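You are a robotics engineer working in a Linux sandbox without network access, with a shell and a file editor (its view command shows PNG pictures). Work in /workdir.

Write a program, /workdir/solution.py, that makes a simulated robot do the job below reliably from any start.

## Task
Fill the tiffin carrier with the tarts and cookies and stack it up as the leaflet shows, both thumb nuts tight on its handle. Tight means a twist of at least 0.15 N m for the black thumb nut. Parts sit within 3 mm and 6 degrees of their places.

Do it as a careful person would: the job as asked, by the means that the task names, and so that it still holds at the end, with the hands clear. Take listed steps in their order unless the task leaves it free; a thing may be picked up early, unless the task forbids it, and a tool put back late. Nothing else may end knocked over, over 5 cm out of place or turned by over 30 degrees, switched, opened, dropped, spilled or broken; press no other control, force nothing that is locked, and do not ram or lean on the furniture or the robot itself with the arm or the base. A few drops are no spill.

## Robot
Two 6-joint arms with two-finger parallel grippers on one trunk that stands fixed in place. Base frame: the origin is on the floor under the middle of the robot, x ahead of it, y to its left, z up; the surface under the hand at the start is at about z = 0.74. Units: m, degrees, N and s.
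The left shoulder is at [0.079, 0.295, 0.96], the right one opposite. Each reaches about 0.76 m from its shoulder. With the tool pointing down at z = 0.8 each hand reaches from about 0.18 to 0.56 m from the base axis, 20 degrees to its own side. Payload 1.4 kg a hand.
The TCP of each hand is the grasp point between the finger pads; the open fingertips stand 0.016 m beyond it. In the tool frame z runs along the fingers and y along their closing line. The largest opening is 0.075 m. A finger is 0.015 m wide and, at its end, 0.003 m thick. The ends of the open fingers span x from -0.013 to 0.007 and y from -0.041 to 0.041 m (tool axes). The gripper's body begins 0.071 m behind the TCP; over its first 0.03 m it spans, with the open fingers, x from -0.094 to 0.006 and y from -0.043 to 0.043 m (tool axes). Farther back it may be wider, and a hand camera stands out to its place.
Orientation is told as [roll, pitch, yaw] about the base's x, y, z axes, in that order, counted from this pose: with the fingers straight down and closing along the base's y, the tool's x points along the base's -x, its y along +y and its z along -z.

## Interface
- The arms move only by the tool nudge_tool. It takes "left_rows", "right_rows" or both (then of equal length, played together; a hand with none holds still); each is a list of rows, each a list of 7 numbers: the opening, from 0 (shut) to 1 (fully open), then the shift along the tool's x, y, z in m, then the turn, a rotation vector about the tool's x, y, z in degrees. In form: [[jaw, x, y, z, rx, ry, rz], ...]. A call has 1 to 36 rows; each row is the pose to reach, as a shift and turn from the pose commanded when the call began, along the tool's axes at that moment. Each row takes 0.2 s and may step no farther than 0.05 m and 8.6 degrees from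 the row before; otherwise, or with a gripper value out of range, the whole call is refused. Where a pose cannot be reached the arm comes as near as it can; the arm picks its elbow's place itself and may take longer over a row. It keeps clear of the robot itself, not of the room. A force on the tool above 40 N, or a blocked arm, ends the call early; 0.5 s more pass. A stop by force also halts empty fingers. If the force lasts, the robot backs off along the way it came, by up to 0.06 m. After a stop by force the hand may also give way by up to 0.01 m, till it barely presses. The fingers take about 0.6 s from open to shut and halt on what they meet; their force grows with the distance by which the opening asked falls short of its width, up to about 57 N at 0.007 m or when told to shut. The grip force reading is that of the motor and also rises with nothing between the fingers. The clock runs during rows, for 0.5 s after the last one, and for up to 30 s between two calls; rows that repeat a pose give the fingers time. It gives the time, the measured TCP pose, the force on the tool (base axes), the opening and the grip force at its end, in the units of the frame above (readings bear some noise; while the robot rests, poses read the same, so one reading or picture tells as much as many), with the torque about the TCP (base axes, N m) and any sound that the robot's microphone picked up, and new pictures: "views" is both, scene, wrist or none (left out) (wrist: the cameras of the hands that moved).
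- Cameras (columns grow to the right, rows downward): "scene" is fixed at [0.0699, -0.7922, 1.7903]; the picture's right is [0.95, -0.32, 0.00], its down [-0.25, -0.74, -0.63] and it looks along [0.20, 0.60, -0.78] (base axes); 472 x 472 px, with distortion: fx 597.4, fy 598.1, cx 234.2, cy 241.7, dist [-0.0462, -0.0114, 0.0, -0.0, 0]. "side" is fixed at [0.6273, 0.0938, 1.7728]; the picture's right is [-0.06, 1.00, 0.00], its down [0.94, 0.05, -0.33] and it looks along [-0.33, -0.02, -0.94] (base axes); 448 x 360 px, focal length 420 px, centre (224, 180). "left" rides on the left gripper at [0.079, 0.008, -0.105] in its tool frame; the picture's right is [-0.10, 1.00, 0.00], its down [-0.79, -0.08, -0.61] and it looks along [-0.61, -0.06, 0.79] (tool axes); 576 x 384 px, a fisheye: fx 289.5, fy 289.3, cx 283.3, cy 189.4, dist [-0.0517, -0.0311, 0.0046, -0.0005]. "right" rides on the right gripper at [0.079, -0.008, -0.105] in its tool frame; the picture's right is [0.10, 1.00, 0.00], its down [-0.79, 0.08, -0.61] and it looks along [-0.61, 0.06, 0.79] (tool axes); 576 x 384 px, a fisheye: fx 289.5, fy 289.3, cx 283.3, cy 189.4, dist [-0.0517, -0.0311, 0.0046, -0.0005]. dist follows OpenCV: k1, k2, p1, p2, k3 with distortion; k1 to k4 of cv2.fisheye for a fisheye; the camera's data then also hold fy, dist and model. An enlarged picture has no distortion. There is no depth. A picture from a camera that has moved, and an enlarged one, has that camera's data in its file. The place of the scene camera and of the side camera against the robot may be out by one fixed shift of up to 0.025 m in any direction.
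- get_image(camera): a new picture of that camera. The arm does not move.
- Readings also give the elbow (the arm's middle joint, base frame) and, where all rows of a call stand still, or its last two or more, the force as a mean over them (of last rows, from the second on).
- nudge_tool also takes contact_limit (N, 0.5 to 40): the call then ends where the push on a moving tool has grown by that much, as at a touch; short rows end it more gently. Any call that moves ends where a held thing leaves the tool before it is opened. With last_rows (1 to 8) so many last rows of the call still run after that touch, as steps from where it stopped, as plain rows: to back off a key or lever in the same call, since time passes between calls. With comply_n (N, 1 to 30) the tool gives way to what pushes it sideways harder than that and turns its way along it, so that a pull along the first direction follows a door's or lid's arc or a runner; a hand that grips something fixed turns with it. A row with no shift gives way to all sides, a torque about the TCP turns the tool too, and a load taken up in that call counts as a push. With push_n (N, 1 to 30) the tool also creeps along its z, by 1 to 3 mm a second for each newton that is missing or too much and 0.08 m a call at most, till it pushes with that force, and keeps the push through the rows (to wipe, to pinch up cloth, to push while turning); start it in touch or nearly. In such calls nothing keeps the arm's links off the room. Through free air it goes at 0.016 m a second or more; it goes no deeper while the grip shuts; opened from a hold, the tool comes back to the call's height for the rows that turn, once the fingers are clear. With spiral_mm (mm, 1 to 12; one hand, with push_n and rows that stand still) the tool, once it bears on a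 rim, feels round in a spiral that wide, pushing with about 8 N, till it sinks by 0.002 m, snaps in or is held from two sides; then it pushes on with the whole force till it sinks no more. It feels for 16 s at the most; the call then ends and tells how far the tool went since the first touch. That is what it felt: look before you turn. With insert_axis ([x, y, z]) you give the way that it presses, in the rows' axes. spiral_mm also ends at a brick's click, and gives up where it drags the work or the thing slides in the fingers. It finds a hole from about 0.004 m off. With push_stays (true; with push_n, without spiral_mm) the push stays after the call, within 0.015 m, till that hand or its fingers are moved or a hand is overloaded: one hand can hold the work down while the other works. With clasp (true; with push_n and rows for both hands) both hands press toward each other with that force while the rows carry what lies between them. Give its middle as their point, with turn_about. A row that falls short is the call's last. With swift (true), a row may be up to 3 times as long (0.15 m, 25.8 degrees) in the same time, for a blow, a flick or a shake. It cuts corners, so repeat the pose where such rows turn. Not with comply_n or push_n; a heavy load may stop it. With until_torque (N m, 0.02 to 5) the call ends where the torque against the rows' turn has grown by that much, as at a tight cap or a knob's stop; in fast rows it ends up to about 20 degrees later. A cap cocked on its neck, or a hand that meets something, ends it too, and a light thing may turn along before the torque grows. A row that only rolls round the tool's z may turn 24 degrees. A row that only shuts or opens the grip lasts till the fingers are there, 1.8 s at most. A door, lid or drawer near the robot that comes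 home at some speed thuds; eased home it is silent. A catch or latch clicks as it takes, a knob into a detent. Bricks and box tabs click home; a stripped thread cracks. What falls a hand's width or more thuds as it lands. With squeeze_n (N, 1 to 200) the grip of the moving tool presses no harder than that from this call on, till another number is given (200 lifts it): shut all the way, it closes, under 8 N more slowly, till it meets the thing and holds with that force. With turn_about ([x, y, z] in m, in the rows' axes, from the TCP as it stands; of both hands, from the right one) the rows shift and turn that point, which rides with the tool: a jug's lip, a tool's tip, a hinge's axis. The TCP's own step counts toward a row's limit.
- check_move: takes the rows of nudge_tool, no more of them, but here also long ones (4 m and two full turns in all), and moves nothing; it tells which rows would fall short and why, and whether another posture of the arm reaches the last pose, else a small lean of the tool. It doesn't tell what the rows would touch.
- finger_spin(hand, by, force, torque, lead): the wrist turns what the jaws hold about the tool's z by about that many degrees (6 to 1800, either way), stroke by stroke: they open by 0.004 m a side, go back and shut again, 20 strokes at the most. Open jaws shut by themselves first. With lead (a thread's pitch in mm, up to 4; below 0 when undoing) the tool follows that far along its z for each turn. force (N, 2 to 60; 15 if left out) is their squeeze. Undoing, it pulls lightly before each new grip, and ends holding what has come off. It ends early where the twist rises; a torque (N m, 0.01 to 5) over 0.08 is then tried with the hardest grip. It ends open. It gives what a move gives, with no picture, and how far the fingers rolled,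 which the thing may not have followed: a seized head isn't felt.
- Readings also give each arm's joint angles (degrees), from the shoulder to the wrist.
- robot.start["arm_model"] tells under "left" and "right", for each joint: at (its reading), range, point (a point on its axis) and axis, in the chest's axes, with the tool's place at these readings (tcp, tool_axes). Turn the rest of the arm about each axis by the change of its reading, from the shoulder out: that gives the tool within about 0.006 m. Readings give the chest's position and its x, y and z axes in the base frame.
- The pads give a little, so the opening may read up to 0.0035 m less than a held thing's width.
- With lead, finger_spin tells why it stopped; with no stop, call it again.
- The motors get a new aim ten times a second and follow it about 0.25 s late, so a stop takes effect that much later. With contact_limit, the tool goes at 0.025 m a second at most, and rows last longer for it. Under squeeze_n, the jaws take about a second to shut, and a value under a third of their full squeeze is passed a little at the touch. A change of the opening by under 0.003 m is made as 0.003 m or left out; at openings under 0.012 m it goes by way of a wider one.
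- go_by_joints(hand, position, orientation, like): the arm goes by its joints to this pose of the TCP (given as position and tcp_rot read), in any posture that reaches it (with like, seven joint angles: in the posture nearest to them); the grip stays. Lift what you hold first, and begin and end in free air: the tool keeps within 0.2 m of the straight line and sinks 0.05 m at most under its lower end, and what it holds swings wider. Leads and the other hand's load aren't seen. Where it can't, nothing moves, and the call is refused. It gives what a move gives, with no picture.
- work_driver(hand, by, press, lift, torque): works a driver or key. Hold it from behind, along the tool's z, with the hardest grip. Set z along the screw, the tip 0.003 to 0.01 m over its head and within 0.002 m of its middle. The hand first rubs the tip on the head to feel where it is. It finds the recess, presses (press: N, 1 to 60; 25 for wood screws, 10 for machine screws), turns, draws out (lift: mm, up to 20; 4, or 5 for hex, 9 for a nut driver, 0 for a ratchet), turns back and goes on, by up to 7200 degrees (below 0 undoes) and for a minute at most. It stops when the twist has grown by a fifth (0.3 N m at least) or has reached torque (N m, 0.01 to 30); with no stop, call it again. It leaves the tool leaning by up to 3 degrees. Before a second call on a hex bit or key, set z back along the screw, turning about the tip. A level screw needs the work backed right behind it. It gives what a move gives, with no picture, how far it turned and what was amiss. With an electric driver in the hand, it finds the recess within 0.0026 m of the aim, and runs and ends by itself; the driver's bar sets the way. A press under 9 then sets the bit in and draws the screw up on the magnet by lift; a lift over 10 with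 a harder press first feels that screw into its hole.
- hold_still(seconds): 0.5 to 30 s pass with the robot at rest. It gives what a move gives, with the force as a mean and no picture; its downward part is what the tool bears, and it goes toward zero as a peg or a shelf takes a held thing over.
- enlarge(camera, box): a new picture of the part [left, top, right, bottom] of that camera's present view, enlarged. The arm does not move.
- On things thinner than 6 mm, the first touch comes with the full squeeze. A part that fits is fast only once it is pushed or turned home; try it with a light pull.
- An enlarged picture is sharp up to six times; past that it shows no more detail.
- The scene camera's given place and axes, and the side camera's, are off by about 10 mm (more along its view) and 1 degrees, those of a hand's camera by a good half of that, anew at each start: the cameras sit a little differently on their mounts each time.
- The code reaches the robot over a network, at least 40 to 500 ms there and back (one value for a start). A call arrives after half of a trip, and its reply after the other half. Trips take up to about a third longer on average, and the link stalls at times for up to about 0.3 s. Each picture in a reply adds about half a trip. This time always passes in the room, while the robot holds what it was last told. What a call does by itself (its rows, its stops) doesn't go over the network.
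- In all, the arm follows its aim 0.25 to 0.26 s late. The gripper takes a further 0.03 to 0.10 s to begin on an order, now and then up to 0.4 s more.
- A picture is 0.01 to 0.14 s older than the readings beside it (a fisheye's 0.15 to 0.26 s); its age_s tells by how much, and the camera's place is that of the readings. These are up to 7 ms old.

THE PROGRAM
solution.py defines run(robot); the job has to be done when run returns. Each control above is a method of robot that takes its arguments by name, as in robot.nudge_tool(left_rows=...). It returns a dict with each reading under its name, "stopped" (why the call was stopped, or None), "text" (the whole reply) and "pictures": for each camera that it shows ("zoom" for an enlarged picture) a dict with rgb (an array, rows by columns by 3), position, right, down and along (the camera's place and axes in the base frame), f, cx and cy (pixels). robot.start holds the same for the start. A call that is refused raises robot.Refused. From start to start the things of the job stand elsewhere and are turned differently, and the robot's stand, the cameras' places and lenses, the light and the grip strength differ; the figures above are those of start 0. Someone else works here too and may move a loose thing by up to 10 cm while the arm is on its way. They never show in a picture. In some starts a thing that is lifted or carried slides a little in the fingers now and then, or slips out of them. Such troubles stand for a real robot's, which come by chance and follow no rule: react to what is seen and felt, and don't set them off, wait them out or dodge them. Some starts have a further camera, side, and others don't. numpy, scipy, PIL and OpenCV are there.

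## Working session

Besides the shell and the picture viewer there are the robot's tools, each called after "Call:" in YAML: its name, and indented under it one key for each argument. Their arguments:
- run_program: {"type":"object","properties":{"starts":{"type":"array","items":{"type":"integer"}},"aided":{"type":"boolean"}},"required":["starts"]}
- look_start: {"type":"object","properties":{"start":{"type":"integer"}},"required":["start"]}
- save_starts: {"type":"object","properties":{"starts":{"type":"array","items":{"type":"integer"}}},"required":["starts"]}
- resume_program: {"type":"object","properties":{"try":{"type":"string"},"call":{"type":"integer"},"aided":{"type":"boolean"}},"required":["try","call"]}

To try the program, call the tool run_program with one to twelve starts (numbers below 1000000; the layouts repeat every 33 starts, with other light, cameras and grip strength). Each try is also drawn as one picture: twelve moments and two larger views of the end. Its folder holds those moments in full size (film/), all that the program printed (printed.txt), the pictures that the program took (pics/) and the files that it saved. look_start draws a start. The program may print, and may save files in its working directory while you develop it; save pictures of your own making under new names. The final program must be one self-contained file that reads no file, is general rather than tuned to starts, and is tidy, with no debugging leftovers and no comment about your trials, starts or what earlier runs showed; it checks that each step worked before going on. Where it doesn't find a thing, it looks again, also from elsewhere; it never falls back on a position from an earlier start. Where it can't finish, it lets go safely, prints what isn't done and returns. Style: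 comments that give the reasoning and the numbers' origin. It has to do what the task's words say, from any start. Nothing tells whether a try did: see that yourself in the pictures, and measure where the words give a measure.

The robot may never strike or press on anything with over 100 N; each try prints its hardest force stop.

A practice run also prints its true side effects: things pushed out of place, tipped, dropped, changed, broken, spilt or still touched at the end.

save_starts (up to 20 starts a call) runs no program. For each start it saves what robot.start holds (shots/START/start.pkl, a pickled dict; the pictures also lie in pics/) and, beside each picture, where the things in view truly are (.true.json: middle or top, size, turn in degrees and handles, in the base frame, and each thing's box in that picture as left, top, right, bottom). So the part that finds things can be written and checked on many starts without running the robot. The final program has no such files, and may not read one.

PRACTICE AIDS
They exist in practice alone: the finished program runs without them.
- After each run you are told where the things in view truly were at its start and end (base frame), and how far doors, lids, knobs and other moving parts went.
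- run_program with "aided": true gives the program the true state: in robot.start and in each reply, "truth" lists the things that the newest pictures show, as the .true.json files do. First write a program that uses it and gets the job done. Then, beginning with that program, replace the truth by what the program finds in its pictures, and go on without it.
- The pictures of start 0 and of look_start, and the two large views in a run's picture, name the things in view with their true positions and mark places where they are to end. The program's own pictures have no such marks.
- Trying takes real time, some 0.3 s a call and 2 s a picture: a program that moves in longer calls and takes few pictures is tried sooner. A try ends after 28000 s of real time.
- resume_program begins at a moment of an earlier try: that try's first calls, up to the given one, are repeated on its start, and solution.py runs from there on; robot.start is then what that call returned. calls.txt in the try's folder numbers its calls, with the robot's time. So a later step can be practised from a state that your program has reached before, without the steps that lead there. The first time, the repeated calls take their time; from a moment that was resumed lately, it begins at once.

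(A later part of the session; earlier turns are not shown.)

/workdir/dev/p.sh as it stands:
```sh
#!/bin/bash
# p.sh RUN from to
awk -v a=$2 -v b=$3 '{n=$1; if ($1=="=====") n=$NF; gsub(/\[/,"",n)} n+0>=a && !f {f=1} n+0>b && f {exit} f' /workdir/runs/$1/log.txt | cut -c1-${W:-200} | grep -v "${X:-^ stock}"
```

```bash
cd /workdir && cat src/c_view.py; cat dev/v.py; ls runs/043_start68 | grep -v "^o_\|^ck_\|^e_"
```

```text
# ---------------------------------------------------------------------------------------------
# Pictures, and fitting shapes to their edges.
# ---------------------------------------------------------------------------------------------
def reported_camera(picture):
    T = shift(*picture["position"])
    axes = np.array([picture["right"], picture["down"], picture["along"]], float).T
    T[:3, :3] = Rotation.from_matrix(axes).as_matrix()
    return T


class View:
    """A picture of a hand's camera (plain fisheye or enlarged) with the camera's pose T."""

    def __init__(self, picture, T):
        self.rgb, self.T = np.asarray(picture["rgb"]), T
        self.f = np.array([picture["f"], picture.get("fy", picture["f"])])
        self.centre = np.array([picture["cx"], picture["cy"]]) - 0.5  # pixel middles at whole numbers
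        self.dist = picture["dist"] if picture.get("model") == "fisheye" else None
        self.size = np.array(self.rgb.shape[1::-1])
        # On a log scale an edge is as strong in shade as in light.
        self.log = np.log(self.rgb.astype(np.float32) + 14)
        self.blocked = np.zeros(self.rgb.shape[:2], np.uint8)
        self.edge_maps = {}

    @property
    def eye(self):
        return self.T[:3, 3]

    def bend(self, angle):
        t, k = np.minimum(angle, 1.35) ** 2, self.dist
        return 1 + t * (k[0] + t * (k[1] + t * (k[2] + t * k[3])))

    def project(self, points):
        v = (np.asarray(points) - self.eye) @ self.T[:3, :3]
        if self.dist is None:
            return v[..., :2] / np.maximum(v[..., 2:], 1e-4) * self.f + self.centre
        out = np.hypot(v[..., :1], v[..., 1:2]) + 1e-12
        angle = np.arctan2(out, v[..., 2:])
        return v[..., :2] / out * angle * self.bend(angle) * self.f + self.centre

    def rays(self, pixels):
        x = (np.asarray(pixels, float) - self.centre) / self.f
        if self.dist is None:
            v = unit(np.concatenate([x, np.ones_like(x[..., :1])], -1))
        else:
            angle = out = norm(x)[..., None] + 1e-12
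            for _ in range(15):
                angle = out / self.bend(angle)
            v = np.concatenate([x / out * np.sin(angle), np.cos(angle)], -1)
        return v @ self.T[:3, :3].T

    def on_level(self, pixels, z):
        way = self.rays(pixels)
        return self.eye + way * (z - self.eye[2]) / np.minimum(way[..., 2:], -1e-3)

    def shows(self, points, margin=3):
        """Which points are inside the picture and not behind the hand or the robot's beam."""
        u, way = self.project(points), self.eye - points
        ok = ((u > margin) & (u < self.size - 1 - margin)).all(-1)
        ok &= way @ self.T[:3, 2] < -0.5 * norm(way)  # the lens's rim is smeared
        for z in BEAM_LEVELS:
            ok &= (self.eye[2] < z) | (points[..., 2] > z) | (way[..., 0] * (z - points[..., 2]) > way[..., 2] * (BEAM_FACE - points[..., 0]))
        u = np.where(ok[..., None], u, 0).astype(int)
        return ok & (self.blocked[u[..., 1], u[..., 0]] == 0)

    def block(self, corners, grow=2):
        """Mark a convex thing as hiding what is behind it."""
        t = np.linspace(0, 0.5, 3)[:, None, None, None]
        P = (corners[:, None] * t + corners[None] * (1 - t)).reshape(-1, 3)
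        outline = cv2.convexHull(np.clip(self.project(P), -4000, 4000).astype(np.int32))
        cv2.fillConvexPoly(self.blocked, outline, 1)
        cv2.polylines(self.blocked, [outline], True, 1, 2 * grow + 1)

    def sample(self, image, pixels):
        u = np.asarray(pixels, np.float32).reshape(len(pixels), -1, 2)
        out = cv2.remap(image, u[..., 0], u[..., 1], cv2.INTER_LINEAR, borderMode=cv2.BORDER_REPLICATE)
        return out.reshape(pixels.shape[:-1] + image.shape[2:])

    def pixel_motion(self, points):
        """How each point's pixel moves per metre along x, y and z: N x 2 x 3."""
        u = self.project(points)
        return np.stack([(self.project(points + d) - u) / 1e-5 for d in np.eye(3) * 1e-5], -1)

    def edge_map(self, blur):
        """For 8 directions across an edge, how clearly (0 to 255) each pixel lies on such an edge."""
        blur = round(max(1.0, blur) * 2) / 2
        if blur not in self.edge_maps:
            smooth = cv2.GaussianBlur(self.log, (0, 0), blur)
            gx, gy = (cv2.Sobel(smooth, -1, *d) * (blur * 2.5 / 8) for d in ((1, 0), (0, 1)))
            xx, xy, yy = (gx * gx).sum(2), (gx * gy).sum(2), (gy * gy).sum(2)
            maps = []
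            for a in np.arange(8) * np.pi / 8:
                c, s = math.cos(a), math.sin(a)
                across = np.maximum(xx * c * c + 2 * xy * c * s + yy * s * s, 0)
                along = np.maximum(xx + yy - across, 0)
                step = np.maximum(np.sqrt(across) - np.sqrt(along), 0)
                maps.append((255 * step / (step + 0.12) + 0.5).astype(np.uint8))
            self.edge_maps[blur] = np.array(maps)
        return self.edge_maps[blur]

    def find_edges(self, pixels, normals, reach):
        """From each pixel, the distance along its normal to the likeliest edge, and how clear that is."""
        step = np.maximum(reach / 10, 0.5)[:, None]
        k = np.arange(-12, 13)
        tangents = normals[:, ::-1] * [1, -1]
        line_ = pixels[:, None] + (k * step)[..., None] * normals[:, None]
        profile = np.mean([self.sample(self.log, line_ + o * tangents[:, None]) for o in (-2, -1, 0, 1, 2)], 0)
        rise = norm(profile[:, 2:] - profile[:, :-2])
        inner = rise[:, 1:-1]
        clear = inner / (inner + 0.08) * ((inner > rise[:, :-2]) & (inner >= rise[:, 2:]))
        best = (clear * np.exp(-2 * (k[2:-2] * step / reach[:, None]) ** 2)).argmax(1)
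        rows = np.arange(len(pixels))
        a, b, c = rise[rows, best], rise[rows, best + 1], rise[rows, best + 2]
        between = np.clip(0.5 * (a - c) / np.minimum(a - 2 * b + c, -1e-6), -0.5, 0.5)
        return (k[2:-2][best] + between) * step[:, 0], np.clip(clear[rows, best] * 1.5 - 0.3, 0, 1)


class Thing:
    def __init__(self, name, kind, T, shape=None):
        self.name, self.kind, self.T = name, kind, T
        self.shape = shape or SHAPES[kind]
        self.doubt = 0.0  # how unlike its name it looked from afar
        self.small = kind in ("pastry", "nut")
        self.examined = not self.small  # whether its name and its way up are known

    def at(self, T):
        return Thing(self.name, self.kind, T, self.shape)

    @property
    def middle(self):
        return apply(self.T, self.shape.middle)

    def balls(self):
        return moved_balls(self.T, self.shape.balls)

    def corners(self, grow=0.0):
        return apply(self.T, grid(*zip(self.shape.low - grow, self.shape.high + grow)))

    def outline(self, view, others=(), spacing=3.0):
        """The edge points that the view shows, with their directions, in the thing's own frame."""
        eye = apply(inv(self.T), view.eye)
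        X, along = self.shape.edges(eye)
        world = apply(self.T, X)
        keep = np.flatnonzero(view.shows(world))
        if len(keep):
            walked = np.cumsum(np.r_[0, np.minimum(norm(np.diff(view.project(world[keep]), axis=0)), spacing)])
            keep = keep[np.unique(walked // (spacing * 0.999), return_index=True)[1]]
            keep = keep[~self.shape.hides(X[keep], eye)]
        for other in others:
            keep = keep[~other.shape.hides(apply(inv(other.T), world[keep]), apply(inv(other.T), view.eye))]
        return X[keep], along[keep]

    def outlines(self, views, others=()):
        found = [(view, self.outline(view, others)) for view in views]
        return [(view, outline) for view, outline in found if len(outline[0]) >= 4]


def project_outline(view, T, outline, pivot):
    """Pixels, normals, pixels per metre, and the pixels' motion (N x 2 x 6) as the thing moves about pivot."""
    X = apply(T, outline[0])
    motion = view.pixel_motion(X)
    tangents = unit(np.einsum("nij,nj->ni", motion, outline[1] @ T[:3, :3].T))
    normals = tangents[:, ::-1] * [-1, 1]
    turning = np.cross((X - pivot)[:, None], motion) * math.radians(1)
    scale = norm(np.einsum("nij,ni->nj", motion, normals))
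    return view.project(X), normals, scale, np.concatenate([motion, turning], -1)


def edge_equations(view, T, outline, pivot, reach):
    """Weighted equations A d = b that pull an outline onto the edges within reach, and each point's support."""
    pixels, normals, scale, motion = project_outline(view, T, outline, pivot)
    reach_px = np.maximum(reach * scale, 1.5)
    offset, clear = view.find_edges(pixels, normals, reach_px)
    noise = 0.5 + 0.25 * MM * scale  # half a pixel, and a quarter mm for the shapes' sizes
    weight = np.sqrt(clear / (1 + (offset / (0.4 * reach_px)) ** 2)) / noise
    support = clear * np.exp(-0.5 * (offset / noise) ** 2)
    return np.einsum("ni,nij->nj", normals, motion) * weight[:, None], offset * weight, support


def search(T, outlines, pivot, steps, blur, keep=3):
    """Of the candidate moves (rows of six) about pivot, the few that put the outlines best on edges, with their scores."""
    total, count = np.zeros(len(steps), np.float32), 0
    for view, outline in outlines:
        few = slice(None, None, 1 + len(outline[0]) // 260)
        pixels, normals, scale, motion = project_outline(view, T, (outline[0][few], outline[1][few]), pivot)
        maps = view.edge_map(blur * np.median(scale))
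        direction = np.round(np.arctan2(normals[:, 1], normals[:, 0]) * 8 / np.pi).astype(int) % 8
        for i in range(0, len(steps), 1000):
            u = (steps[i:i + 1000] @ motion.reshape(-1, 6).T).reshape(-1, len(pixels), 2) + pixels + 0.5
            u = np.clip(u, 0, view.size - 1).astype(np.int32)
            total[i:i + 1000] += maps[direction, u[..., 1], u[..., 0]].sum(1) / 255
        count += len(pixels)
    best = []
    size = np.r_[1, 1, 1, [math.radians(0.05)] * 3]  # a degree moves a point 50 mm out by 0.9 mm
    while len(best) < keep and total.max() > 0:
        best.append((steps[total.argmax()], total.max() / count))
        total[norm((steps - best[-1][0]) * size) < 4 * blur] = 0
    return best


def moved(T, pivot, d):
    """T after the move d about the point pivot."""
    return shift(*(pivot + d[:3])) @ turn(*d[3:]) @ shift(*-pivot) @ T


def refine(T, outlines, prior, spread, middle, reaches):
    """Pull a pose onto the edges; prior and spread say where it is expected and how surely."""
    support = np.zeros(1)
    for reach in reaches:
        pivot = apply(T, middle)
        parts = [edge_equations(view, T, outline, pivot, reach * MM) for view, outline in outlines]
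        A, b, support = (np.concatenate(p) for p in zip(*parts))
        back = gap(T @ shift(*middle), prior @ shift(*middle))
        # Neighbouring points err alike, so four of them count as one.
        d = np.linalg.solve(A.T @ A / 4 + np.diag(1 / spread ** 2), A.T @ b / 4 + back / spread ** 2)
        T = moved(T, pivot, d)
    return T, float(support.mean())


def fit(thing, views, spread, others=(), steps=None, blur=0.7 * MM):
    """The thing's pose in these views and the share (0 to 1) of its outline that edges bear out.

    spread holds the expected errors of thing.T (three shifts, three turns); steps are the moves to try first.
    """
    spread, middle = np.array(spread, float), thing.shape.middle
    seen = thing.outlines(views, others)
    if sum(len(o[0]) for _, o in seen) < 16:
        return thing.T, 0.0
    starts = [np.zeros(6)] + ([] if steps is None else [d for d, _ in search(thing.T, seen, thing.middle, steps, blur)])
    tries = [refine(moved(thing.T, thing.middle, d), seen, thing.T, spread, middle, (2, 1.4, 1)) for d in starts]
    T = max(tries, key=lambda t: t[1])[0]
    seen = thing.at(T).outlines(views, others)
    if not seen:
        return thing.T, 0.0
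    return refine(T, seen, thing.T, spread, middle, (1.4, 1, 0.7, 0.7))


def steps_around(view, point, across, deep, step, yaw=0.0, yaw_step=1.5):
    """Candidate moves: fine across the line of sight, coarse along it, and turns about the vertical."""
    sight = unit(point - view.eye)
    right = unit(np.cross(sight, view.T[:3, 1]))
    g = grid(span(across, step), span(across, step), span(deep, 3 * step), span(yaw, yaw_step))
    return np.c_[g[:, :3] @ np.array([right, np.cross(sight, right), sight]), np.zeros((len(g), 2)), g[:, 3]]


import sys, cv2, numpy as np
run=sys.argv[1]; ids=sys.argv[2].split(','); nc=int(sys.argv[3]) if len(sys.argv)>3 else 3; sc=float(sys.argv[4]) if len(sys.argv)>4 else 1
ims=[cv2.imread('/workdir/runs/%s/o_%04d.jpg'%(run,int(i))) for i in ids]
ims=[cv2.resize(i,None,fx=sc,fy=sc,interpolation=cv2.INTER_AREA) for i in ims]
h=max(i.shape[0] for i in ims); w=max(i.shape[1] for i in ims); nr=-(-len(ims)//nc)
W=np.zeros((nr*h,nc*w,3),np.uint8)
for k,i in enumerate(ims): W[k//nc*h:k//nc*h+i.shape[0],k%nc*w:k%nc*w+i.shape[1]]=i
cv2.imwrite('/tmp/a.png',W); print(W.shape)
calls.log
calls.txt
film
film.png
log.txt
pics
printed.txt
solution.py
```

```bash
cd /workdir && dev/p.sh 043_start68 120 300 | head -120
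```

```text
   123 fit base 0.69 d -2.3 2.1 -0.8 0.3 -0.1 0.3
   123 fit pineapple 0.62 d -0.6 -0.7 0.3 -0.4 0.0 0.5
        vs truth 1.0 0.3 -1.3 along 1.6
      in hand 0.7 0.2 0.1 0.0 0.1 0.3
   130 fit base 0.67 d -0.5 -0.6 -0.3 0.3 -0.1 0.4
   130 fit pineapple 0.72 d -0.1 0.4 0.0 0.1 -0.1 0.0
        vs truth 2.4 -0.1 -2.3 along 3.1
   135 fit base 0.66 d 0.3 -0.3 -0.0 0.3 -0.2 -0.1
   135 fit pineapple 0.73 d -2.0 -1.1 -0.0 0.1 -0.1 0.0
        vs truth 0.0 -0.1 -0.3 along 0.2
   141 fit base 0.66 d -0.1 0.2 0.2 0.3 -0.1 0.0
   141 fit pineapple 0.73 d -0.2 -1.3 -0.0 0.1 -0.0 0.0
        vs truth -0.6 -0.4 -0.3 along -0.4
      SET pineapple -21.7 21.2 12.2 yaw 24 tilt 21
   142 grip 35.4 -> 35.7 F 0.1
   144 fit base 0.66 d -0.1 1.1 0.0 0.2 -0.1 -0.8
   144 fit pineapple 0.71 d 1.0 1.5 -0.1 -0.1 0.2 -0.0
        vs truth -0.5 -0.5 -0.4 along -0.2
      AFTER -22.2 20.9 12.0
===== put_in ['pineapple'] 144
 144 pick pineapple at 323.0 -259.5 740.0 lean 0 right cost 16.9 yaw 34 tilt 30 -> 537.6 102.9 755.5 lean 0 yaw 15 tilt 31
   148 examine pineapple doubt 0.08 -> pineapple lean 0 score 0.58 lead 0.31 d 0.3 1.0 2.0 (1.3s)
 148 pick pineapple at 323.3 -258.5 742.0 lean 0 right cost 16.8 yaw 34 tilt 30 -> 537.6 102.9 755.5 lean 0 yaw 15 tilt 31
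   150 fit pineapple 0.62 d 0.0 -0.7 -0.2 -0.1 0.1 0.0
   152 fit pineapple 0.61 d -0.2 0.8 -0.3 -0.1 0.0 -0.0
   154 fit pineapple 0.68 d -0.3 0.0 0.4 0.4 -0.3 0.0
   155 grip 0.0 -> 26.2 F 1.7
   157 fit pineapple 0.69 d -0.8 0.6 0.1 0.7 1.1 -0.6
      in hand -0.4 0.1 -0.6 -0.1 -0.6 -0.1
   161 fit base 0.69 d 2.3 2.4 0.4 0.6 -0.4 -0.0
   161 fit pineapple 0.79 d 0.5 0.5 0.3 0.5 -0.4 0.6
        vs truth 0.9 -0.4 -0.1 along 0.7
      in hand -0.8 0.3 -0.9 -0.1 -0.6 -0.1
   166 fit base 0.66 d -1.9 -1.5 -0.3 0.5 -0.2 -0.1
   166 fit pineapple 0.63 d -0.6 -0.7 0.0 0.0 -0.0 0.0
        vs truth 1.0 0.3 -0.3 along 1.0
   172 fit base 0.66 d -0.2 -0.1 -0.3 0.5 -0.3 -0.1
   172 fit pineapple 0.50 d 7.9 4.3 0.1 0.1 0.0 0.0
        vs truth 8.5 3.6 -4.2 along 10.2
   178 fit base 0.69 d -0.1 -0.7 0.1 0.5 -0.4 0.2
   178 fit pineapple 0.51 d 2.0 -1.5 0.0 0.0 -0.0 0.0
        vs truth 10.7 3.2 -4.3 along 11.9
      SET pineapple 22.3 -25.2 11.7 yaw 15 tilt 32
   179 grip 35.4 -> 35.2 F 0.0
   181 fit base 0.67 d 0.5 -0.8 -0.3 0.1 -0.5 -0.1
   181 fit pineapple 0.75 d -6.2 -2.0 -0.0 0.1 0.0 0.0
        vs truth 0.1 0.3 -0.3 along 0.4
      AFTER 20.6 -15.7 11.8
===== put_in ['pineapple'] 181
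 181 pick pineapple at 370.6 -89.7 748.0 lean 0 left cost 11.8 yaw -48 tilt 20 -> 534.8 57.7 755.1 lean 1 yaw -37 tilt 21
   186 examine pineapple doubt 0.15 -> pineapple lean 1 score 0.51 lead 0.32 d -0.5 -2.7 4.7 (0.4s)
 186 pick pineapple at 370.1 -92.5 752.7 lean 1 left cost 8.5 yaw -48 tilt 21 -> 534.8 57.7 755.1 lean 1 yaw -37 tilt 21
   188 fit pineapple 0.60 d -0.0 -0.4 -0.0 -0.2 0.1 0.0
   190 fit pineapple 0.54 d -0.6 -0.1 0.5 -0.3 0.0 -0.0
   196 fit pineapple 0.60 d 0.5 0.9 0.3 -0.3 -0.0 0.0
   197 grip 0.0 -> 24.7 F 3.4
   199 fit pineapple 0.67 d -0.4 -0.3 0.4 -0.5 0.2 -0.0
      in hand -0.8 -0.1 -1.5 0.1 0.0 -0.1
   203 fit base 0.61 d 5.4 -5.7 1.9 -0.8 -0.0 -0.3
   203 fit pineapple 0.67 d -0.5 -1.4 1.1 -3.0 7.0 -1.1
        vs truth 1.0 -0.9 -2.0 along 2.2
      in hand -2.0 -0.3 -2.3 0.1 0.0 -0.1
   210 fit base 0.61 d 0.9 0.0 -0.6 -0.6 -0.1 0.2
   210 fit pineapple 0.40 d -0.5 -1.0 0.0 -0.1 -0.1 0.0
        vs truth 1.0 -2.9 -2.3 along 3.6
      SET pineapple -22.4 -21.8 11.7 yaw -38 tilt 21
   211 grip 35.4 -> 35.7 F 0.1
   213 fit base 0.61 d 7.1 -2.0 1.9 -0.3 -0.4 0.4
   213 fit pineapple 0.70 d 2.3 -0.2 -0.1 -0.0 -0.0 0.0
        vs truth -1.3 0.0 -0.4 along -0.4
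      AFTER -20.9 -17.3 11.7
===== put_in ['pineapple'] 213
 213 pick pineapple at 362.0 -208.0 740.0 lean 0 left cost 15.3 yaw -86 tilt 30 -> 507.0 97.8 758.0 lean 1 yaw -30 tilt 31
   217 examine pineapple doubt 0.33 -> pineapple lean 80 score 0.61 lead 0.21 d 1.6 -10.0 12.8 (0.8s)
 217 pick pineapple at 364.4 -208.3 761.1 lean 80 right cost 13.6 yaw -94 tilt -33 -> 315.9 7.9 740.0 lean 0 yaw 45 tilt 47
   223 fit pineapple 0.67 d 0.1 7.3 -6.6 1.1 -0.0 0.2
   225 fit pineapple 0.68 d -0.0 -0.1 -1.8 2.0 -0.1 0.2
   228 fit pineapple 0.76 d -0.3 -0.1 0.3 -1.7 0.1 -0.3
   229 grip 0.0 -> 24.8 F 3.2
   231 fit pineapple 0.76 d 0.7 0.1 0.9 0.0 1.4 -0.7
      in hand 0.0 1.3 -0.4 -0.5 -1.9 0.1
   235 fit pineapple 0.77 d 1.0 -1.0 0.1 0.9 -0.5 -0.0
      in hand -0.1 -0.1 -0.3 -0.5 -1.9 0.1
   237 grip 35.4 -> 35.9 F 0.2
 238 pick pineapple at 315.9 7.9 740.0 lean 0 left cost 10.7 yaw -59 tilt 10 -> 507.0 97.8 758.0 lean 1 yaw -18 tilt 11
   242 examine pineapple doubt 0.00 -> pineapple lean 0 score 0.54 lead 0.46 d -0.2 -5.7 3.2 (0.3s)
 242 pick pineapple at 315.8 2.1 743.2 lean 0 left cost 10.4 yaw -58 tilt 11 -> 507.0 97.8 758.0 lean 1 yaw -18 tilt 11
   244 fit pineapple 0.62 d -0.6 -0.5 0.1 -0.2 -0.0 0.0
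   246 fit pineapple 0.58 d -0.6 -0.2 0.2 -0.4 -0.1 0.0
   248 fit pineapple 0.57 d 0.4 -0.2 -0.1 -0.3 -0.1 0.0
   249 grip 0.0 -> 25.3 F 3.1
   251 fit pineapple 0.63 d 0.8 0.2 -0.2 -0.3 -0.1 -1.0
      in hand -0.3 0.4 0.6 -0.1 0.2 -0.1
   255 fit base 0.58 d -7.4 5.0 -0.9 -0.0 -0.4 -0.2
   255 fit pineapple 0.58 d -0.4 0.4 -0.6 0.3 -0.1 -1.1
        vs truth 0.7 0.4 -1.7 along 1.7
      in hand 0.3 0.3 1.0 -0.1 0.2 -0.1
   261 fit base 0.61 d -1.8 0.6 -0.9 -0.1 -0.3 0.0
   261 fit pineapple 0.55 d 2.2 -0.5 0.1 0.0 -0.1 -0.0
        vs truth 3.3 0.3 -4.2 along 5.2
   267 fit base 0.61 d -0.9 -0.2 -0.5 -0.1 -0.3 0.1
   267 fit pineapple 0.46 d 1.9 0.2 0.0 -0.0 0.1 -0.0
        vs truth 5.5 -0.6 -7.3 along 9.0
   273 fit base 0.62 d -0.5 0.1 0.5 -0.2 -0.3 -0.0
   273 fit pineapple 0.46 d -1.4 -0.2 0.0 -0.1 0.1 -0.0
        vs truth 4.5 -0.2 -6.3 along 7.6
      SET pineapple 21.2 22.1 12.2 yaw -18 tilt 13
   274 grip 35.4 -> 35.4 F 0.1
   276 fit base 0.61 d 0.9 0.6 0.1 -0.1 -0.4 0.2
   276 fit pineapple 0.68 d -3.6 0.1 -0.1 0.1 0.1 0.0
        vs truth -0.2 0.5 -0.4 along 0.2
      AFTER 21.6 26.7 12.1
===== review [] 276
   280 fit base 0.68 d -2.0 -0.2 -1.2 -0.1 -0.0 -0.1
   281 examine pineapple doubt 0.00 -> pineapple lean 3 score 0.68 lead 0.60 d -4.7 1.8 -3.9 (1.0s)
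   281 fit pineapple 0.66 d 0.6 -0.5 -0.1 -0.0 0.1 0.0
        vs truth -1.1 -0.2 -0.4 along 0.3
   282 examine pineapple doubt 0.00 -> pineapple lean 1 score 0.69 lead 0.64 d -0.0 -0.6 -3.0 (0.6s)
   282 fit pineapple 0.66 d 0.5 0.1 -0.1 -0.0 -0.1 -0.0
        vs truth -0.5 -0.1 -0.4 along 0.5
```

```bash
cd /workdir && dev/p.sh 043_start68 283 400 | grep -v "vs truth" | head -70; grep -n "^56[0-6] \|^82[89] \|^83[0-3] " runs/043_start68/calls.log
```

```text
   283 examine pineapple doubt 0.00 -> pineapple lean 3 score 0.62 lead 0.66 d -6.3 -1.1 -2.5 (0.4s)
   283 fit pineapple 0.67 d 0.5 -0.1 -0.1 -0.1 0.0 -0.0
   284 examine pineapple doubt 0.00 -> pineapple lean 2 score 0.59 lead 0.48 d -4.0 -0.4 -2.3 (0.5s)
   284 fit pineapple 0.66 d -0.0 -0.1 -0.1 -0.1 -0.0 -0.0
   filling -22.7 21.9 11.9  off: -21.0 -17.5 11.9 | 20.6 -16.1 12.0 | 21.3 26.1 12.0
===== put_in ['pineapple'] 284
 284 pick pineapple at 531.9 57.6 755.3 lean 0 left cost 21.0 yaw -48 tilt 20 -> 536.7 55.9 755.4 lean 0 yaw -37 tilt 20
   288 fit base 0.15 d 13.5 -5.7 -1.3 0.2 -0.3 0.2  FAILED
Setback with the four pineapple pastries: the carrier is not at its place.
===== recover [] 288
===== review [] 326
   330 fit base 0.69 d -2.0 -2.2 3.4 -0.2 -0.1 0.8
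   331 examine pineapple doubt 0.00 -> pineapple lean 3 score 0.69 lead 0.58 d -4.7 1.8 -3.6 (0.9s)
   331 fit pineapple 0.67 d 0.6 -0.5 -0.1 -0.0 0.1 0.0
   332 examine pineapple doubt 0.00 -> pineapple lean 1 score 0.69 lead 0.64 d -0.1 -0.6 -2.9 (1.1s)
   332 fit pineapple 0.67 d 0.6 0.1 -0.1 -0.0 -0.1 -0.0
   333 examine pineapple doubt 0.00 -> pineapple lean 3 score 0.62 lead 0.52 d -6.3 -1.1 -2.5 (0.4s)
   333 fit pineapple 0.68 d 0.4 -0.1 -0.1 -0.1 0.0 -0.0
   334 examine pineapple doubt 0.00 -> pineapple lean 2 score 0.60 lead 0.44 d -3.9 -0.5 -2.3 (0.5s)
   334 fit pineapple 0.65 d 0.0 0.0 -0.1 -0.1 -0.1 0.0
   filling -22.7 21.9 11.9  off: -20.9 -17.4 11.8 | 20.6 -16.1 11.9 | 21.3 26.0 12.0
===== put_in ['pineapple'] 334
 334 pick pineapple at 531.9 57.7 755.3 lean 0 left cost 21.1 yaw -48 tilt 20 -> 536.6 56.0 755.5 lean 0 yaw -37 tilt 20
   338 fit base 0.22 d 13.2 -6.9 -1.2 -0.3 -0.5 0.2  FAILED
Setback with the four pineapple pastries: the carrier is not at its place.
===== recover [] 338
===== review [] 379
   383 fit base 0.69 d -2.0 -2.1 3.5 -0.2 -0.0 -1.7
   384 examine pineapple doubt 0.00 -> pineapple lean 3 score 0.69 lead 0.59 d -4.7 1.8 -3.8 (0.9s)
   384 fit pineapple 0.67 d 0.5 -0.6 -0.1 0.0 0.1 0.0
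   385 examine pineapple doubt 0.00 -> pineapple lean 1 score 0.69 lead 0.65 d -0.1 -0.7 -3.0 (0.4s)
   385 fit pineapple 0.66 d 0.6 0.1 -0.1 -0.0 -0.1 -0.0
   386 examine pineapple doubt 0.00 -> pineapple lean 2 score 0.63 lead 0.54 d -6.2 -1.1 -2.2 (0.4s)
   386 fit pineapple 0.68 d 0.3 -0.0 -0.1 -0.1 -0.0 -0.0
   387 examine pineapple doubt 0.00 -> pineapple lean 2 score 0.61 lead 0.44 d -4.0 -0.5 -2.3 (1.0s)
   387 fit pineapple 0.66 d 0.1 -0.1 -0.1 -0.1 -0.1 -0.0
   filling -22.8 21.9 11.9  off: -21.0 -17.5 11.8 | 20.6 -16.1 12.0 | 21.3 26.0 12.0
===== put_in ['pineapple'] 387
 387 pick pineapple at 532.0 57.6 755.4 lean 0 left cost 21.1 yaw -48 tilt 20 -> 536.7 55.9 755.6 lean 0 yaw -37 tilt 20
   391 fit base 0.16 d 13.9 -6.0 -2.5 0.0 -0.6 0.4  FAILED
Setback with the four pineapple pastries: the carrier is not at its place.
===== recover [] 391
683:560 left rows 4 pos [0.5434, 0.0592, 0.7588] rot [-6.3, -13.1, -37.3] F [3.0, -0.9, -2.4] w 26.5 gf 1.7 
684:562 left rows 3 pos [0.5516, 0.0545, 0.7816] rot [-5.9, -15.9, -37.5] F [-0.2, 0.6, -0.4] w 20.6 gf 13.6 
685:564 left rows 7 pos [0.5283, 0.0667, 0.8856] rot [-5.7, -16.8, -37.6] F [-7.2, 3.9, -2.4] w 20.1 gf 5.8 
687:565 left rows 10 pos [0.3196, 0.0241, 0.8731] rot [-3.7, -12.4, -32.3] F [-5.0, 3.7, -0.8] w 20.1 gf 5.8 
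689:566 left rows 3 pos [0.3196, 0.024, 0.8723] rot [-3.6, -12.5, -32.4] F [-2.4, 2.7, -1.4] w 20.1 gf 6.4 
1035:829 left rows 3 pos [0.548, 0.0589, 0.8222] rot [-6.2, -16.6, -36.4] F [3.5, -0.7, 0.0] w 24.7 gf 3.3 
1036:831 left rows 6 pos [0.5186, 0.0731, 0.9078] rot [-6.4, -15.5, -36.4] F [-3.9, 1.8, -1.7] w 24.7 gf 3.4 
1038:832 left rows 10 pos [0.3246, 0.0146, 0.909] rot [-5.1, -17.6, -31.8] F [-1.2, 2.3, -1.3] w 24.7 gf 3.3 
1040:833 left rows 3 pos [0.3191, 0.0196, 0.9049] rot [-4.7, -16.0, -32.0] F [-2.4, 2.2, -2.1] w 24.7 gf 3.1 
```

```bash
cd /workdir && grep -n "^ *56[3-6]\b" runs/043_start68/calls.txt | cut -c1-600; sed -n 684,692p runs/043_start68/calls.log; grep -B6 -A3 "^738 \|^815 \|^974 " runs/043_start92/calls.log; dev/p.sh 043_start68 545 570 | grep -v "vs truth"
```

```text
563:563 1579.9 s enlarge
564:564 1582.8 s nudge_tool
565:565 1586.2 s nudge_tool
566:566 1587.7 s nudge_tool
562 left rows 3 pos [0.5516, 0.0545, 0.7816] rot [-5.9, -15.9, -37.5] F [-0.2, 0.6, -0.4] w 20.6 gf 13.6 
564 left rows 7 pos [0.5283, 0.0667, 0.8856] rot [-5.7, -16.8, -37.6] F [-7.2, 3.9, -2.4] w 20.1 gf 5.8 
      follow  off 3.4 -1.1 -0.7 -0.4 -0.8 -0.0
565 left rows 10 pos [0.3196, 0.0241, 0.8731] rot [-3.7, -12.4, -32.3] F [-5.0, 3.7, -0.8] w 20.1 gf 5.8 
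      follow  off -10.5 10.2 -14.0 1.7 2.5 0.2
566 left rows 3 pos [0.3196, 0.024, 0.8723] rot [-3.6, -12.5, -32.4] F [-2.4, 2.7, -1.4] w 20.1 gf 6.4 
568 left rows 14 pos [0.3326, 0.0092, 0.8155] rot [-5.2, -15.3, -47.2] F [0.2, 0.1, -0.5] w 20.1 gf 6.2 
      follow shake off 3.4 -3.8 4.5 -0.5 -0.4 -0.1
570 left rows 11 pos [0.328, 0.0145, 0.7682] rot [-5.2, -14.4, -47.1] F [0.3, 0.0, -0.7] w 20.1 gf 5.1 
      follow  off -0.5 1.3 5.1 -0.1 0.4 0.0
733 left rows 12 pos [0.553, 0.0742, 0.8473] rot [-9.7, -17.2, -30.4] F [2.9, -1.5, 0.8] w 22.4 gf 5.1 
      follow shake off 3.4 -1.6 1.0 -0.4 -0.7 -0.1
735 left rows 3 pos [0.5525, 0.0744, 0.8466] rot [-9.8, -17.1, -30.4] F [2.2, -2.2, -0.1] w 22.4 gf 5.4 
737 left rows 6 pos [0.5233, 0.0875, 0.9296] rot [-9.8, -18.0, -30.3] F [-8.7, 2.8, -3.4] w 22.4 gf 5.3 
      follow  off -1.9 1.0 8.2 -0.5 -0.8 0.1
738 left rows 10 pos [0.3333, 0.0551, 0.8978] rot [-7.9, -12.8, -30.5] F [-3.0, 2.8, -1.7] w 22.4 gf 5.8 
      follow  off -9.4 8.4 -15.7 1.6 2.6 -0.2
739 left rows 3 pos [0.3332, 0.0548, 0.8976] rot [-7.9, -12.9, -30.6] F [-3.1, 1.6, -1.2] w 22.4 gf 5.2 
741 left rows 15 pos [0.3471, 0.0432, 0.8098] rot [-8.2, -16.5, -30.2] F [-0.6, 1.2, -0.6] w 22.4 gf 5.3 
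--
      follow  off -2.1 1.8 1.4 0.3 0.6 0.4
810 left rows 15 pos [0.5504, 0.0741, 0.8424] rot [-10.0, -16.4, -30.9] F [2.6, -0.9, -0.5] w 23.0 gf 4.6 
      follow shake off 3.5 -0.9 0.1 -0.2 -0.3 -0.1
812 left rows 3 pos [0.5486, 0.0747, 0.84] rot [-10.1, -15.9, -30.9] F [2.6, -1.2, 0.3] w 23.0 gf 4.4 
814 left rows 6 pos [0.5247, 0.086, 0.933] rot [-9.5, -18.9, -31.0] F [-10.6, 3.3, -2.8] w 23.0 gf 4.3 
      follow  off 3.8 -1.1 19.2 -1.1 -2.9 0.1
815 left rows 10 pos [0.3327, 0.058, 0.889] rot [-8.7, -11.0, -30.3] F [-3.4, 2.9, -1.3] w 23.0 gf 4.4 
      follow  off -16.3 11.4 -21.1 2.3 4.0 -0.0
816 left rows 3 pos [0.3348, 0.0566, 0.8904] rot [-8.8, -11.5, -30.3] F [-3.3, 2.7, -1.6] w 23.0 gf 4.7 
818 left rows 15 pos [0.3528, 0.0447, 0.8072] rot [-8.7, -16.1, -30.4] F [-0.2, 0.1, -0.3] w 23.0 gf 4.8 
--
968 left rows 10 pos [0.5537, 0.0718, 0.7998] rot [-10.2, -15.3, -30.2] F [1.7, -2.0, 10.0] w 25.2 gf 1.8 
      follow shake off 5.8 -3.1 4.1 -0.7 -1.3 0.2
969 left rows 4 pos [0.5575, 0.0702, 0.808] rot [-9.9, -17.1, -30.3] F [-5.8, 3.1, 11.9] w 25.2 gf 1.9 
971 left rows 3 pos [0.5488, 0.0734, 0.7989] rot [-10.3, -14.5, -30.2] F [-6.8, 2.2, 10.5] w 25.2 gf 2.2 
973 left rows 7 pos [0.5128, 0.0891, 0.8665] rot [-10.8, -8.3, -30.1] F [-1.4, 0.6, 0.9] w 25.2 gf 2.3 
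      follow  off -10.4 4.3 -40.0 2.8 5.6 0.0
974 left rows 11 pos [0.332, 0.0561, 0.8942] rot [-8.1, -12.9, -31.0] F [-3.2, 2.2, -3.5] w 25.2 gf 2.0 
      follow  off -8.0 8.3 -13.1 1.2 1.9 -0.3
975 left rows 3 pos [0.3344, 0.0544, 0.8964] rot [-8.1, -13.4, -31.0] F [-3.2, 3.1, -1.1] w 25.2 gf 2.5 
977 left rows 15 pos [0.3445, 0.0449, 0.8062] rot [-8.3, -15.8, -30.9] F [2.0, -1.1, 0.2] w 25.2 gf 2.7 
   546 fit base 0.60 d -0.1 -0.6 0.2 -0.2 -0.3 -0.1
   546 fit pineapple 0.58 d -0.1 -0.5 -0.0 -0.0 -0.0 0.0
   549 fit base 0.58 d -0.7 1.8 -0.7 -0.2 -0.2 0.2
   549 fit pineapple 0.56 d -0.5 1.5 -0.0 -0.1 -0.0 -0.0
   550 grip 0.0 -> 26.5 F 1.1
   552 fit pineapple 0.64 d -0.1 -2.3 -0.2 -0.2 0.5 0.5
      in hand 0.1 -0.1 -0.3 -0.1 -0.2 -0.1
   554 fit base 0.35 d 12.6 -6.0 -1.5 -0.1 -0.3 -1.3
   554 fit pineapple 0.66 d -0.1 -0.1 -2.2 0.8 1.5 -0.6
      in hand 1.5 0.3 0.6 -0.1 -0.2 -0.1
   561 fit base 0.23 d -9.0 4.9 -5.5 0.8 0.6 2.6  FAILED
Setback with the four pineapple pastries: the carrier is not at its place.
===== recover [] 561
   562 grip 0.0 -> 20.6 F 13.6
   563 fit pineapple 0.34 d 1.8 -0.8 6.0 0.2 -0.1 -2.6  FAILED
      in hand 1.5 0.3 0.6 -0.1 -0.2 -0.1
   563 fit pineapple 0.38 d -6.9 4.2 -8.2 -1.9 -2.7 0.8
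      in hand 11.5 0.6 6.9 -0.1 -0.2 -0.1
  [565 nudge_tool] stopped in row 10 (left hand): the arm was blocked; the commanded pose is now the measured one
Setback with the four pineapple pastries: the left hand was stopped on its way: stopped in row 10 (left hand): the arm was blocked; the commanded pose is now the measured one.
===== recover [] 565
   566 grip 0.0 -> 20.1 F 6.4
   567 fit pineapple 0.27 d 2.2 -3.8 4.1 -0.4 1.7 -0.2  FAILED
      in hand 11.5 0.6 6.9 -0.1 -0.2 -0.1
   567 fit pineapple 0.28 d 4.5 -2.4 10.0 -1.2 -1.4 0.6  FAILED
      in hand 11.5 0.6 6.9 -0.1 -0.2 -0.1
   569 fit pineapple 0.21 d 1.0 -4.1 4.2 0.8 3.3 -2.1  FAILED
      in hand 11.5 0.6 6.9 -0.1 -0.2 -0.1
   569 fit pineapple 0.26 d 3.9 -3.9 10.5 -2.0 -0.5 1.1  FAILED
      in hand 11.5 0.6 6.9 -0.1 -0.2 -0.1
```

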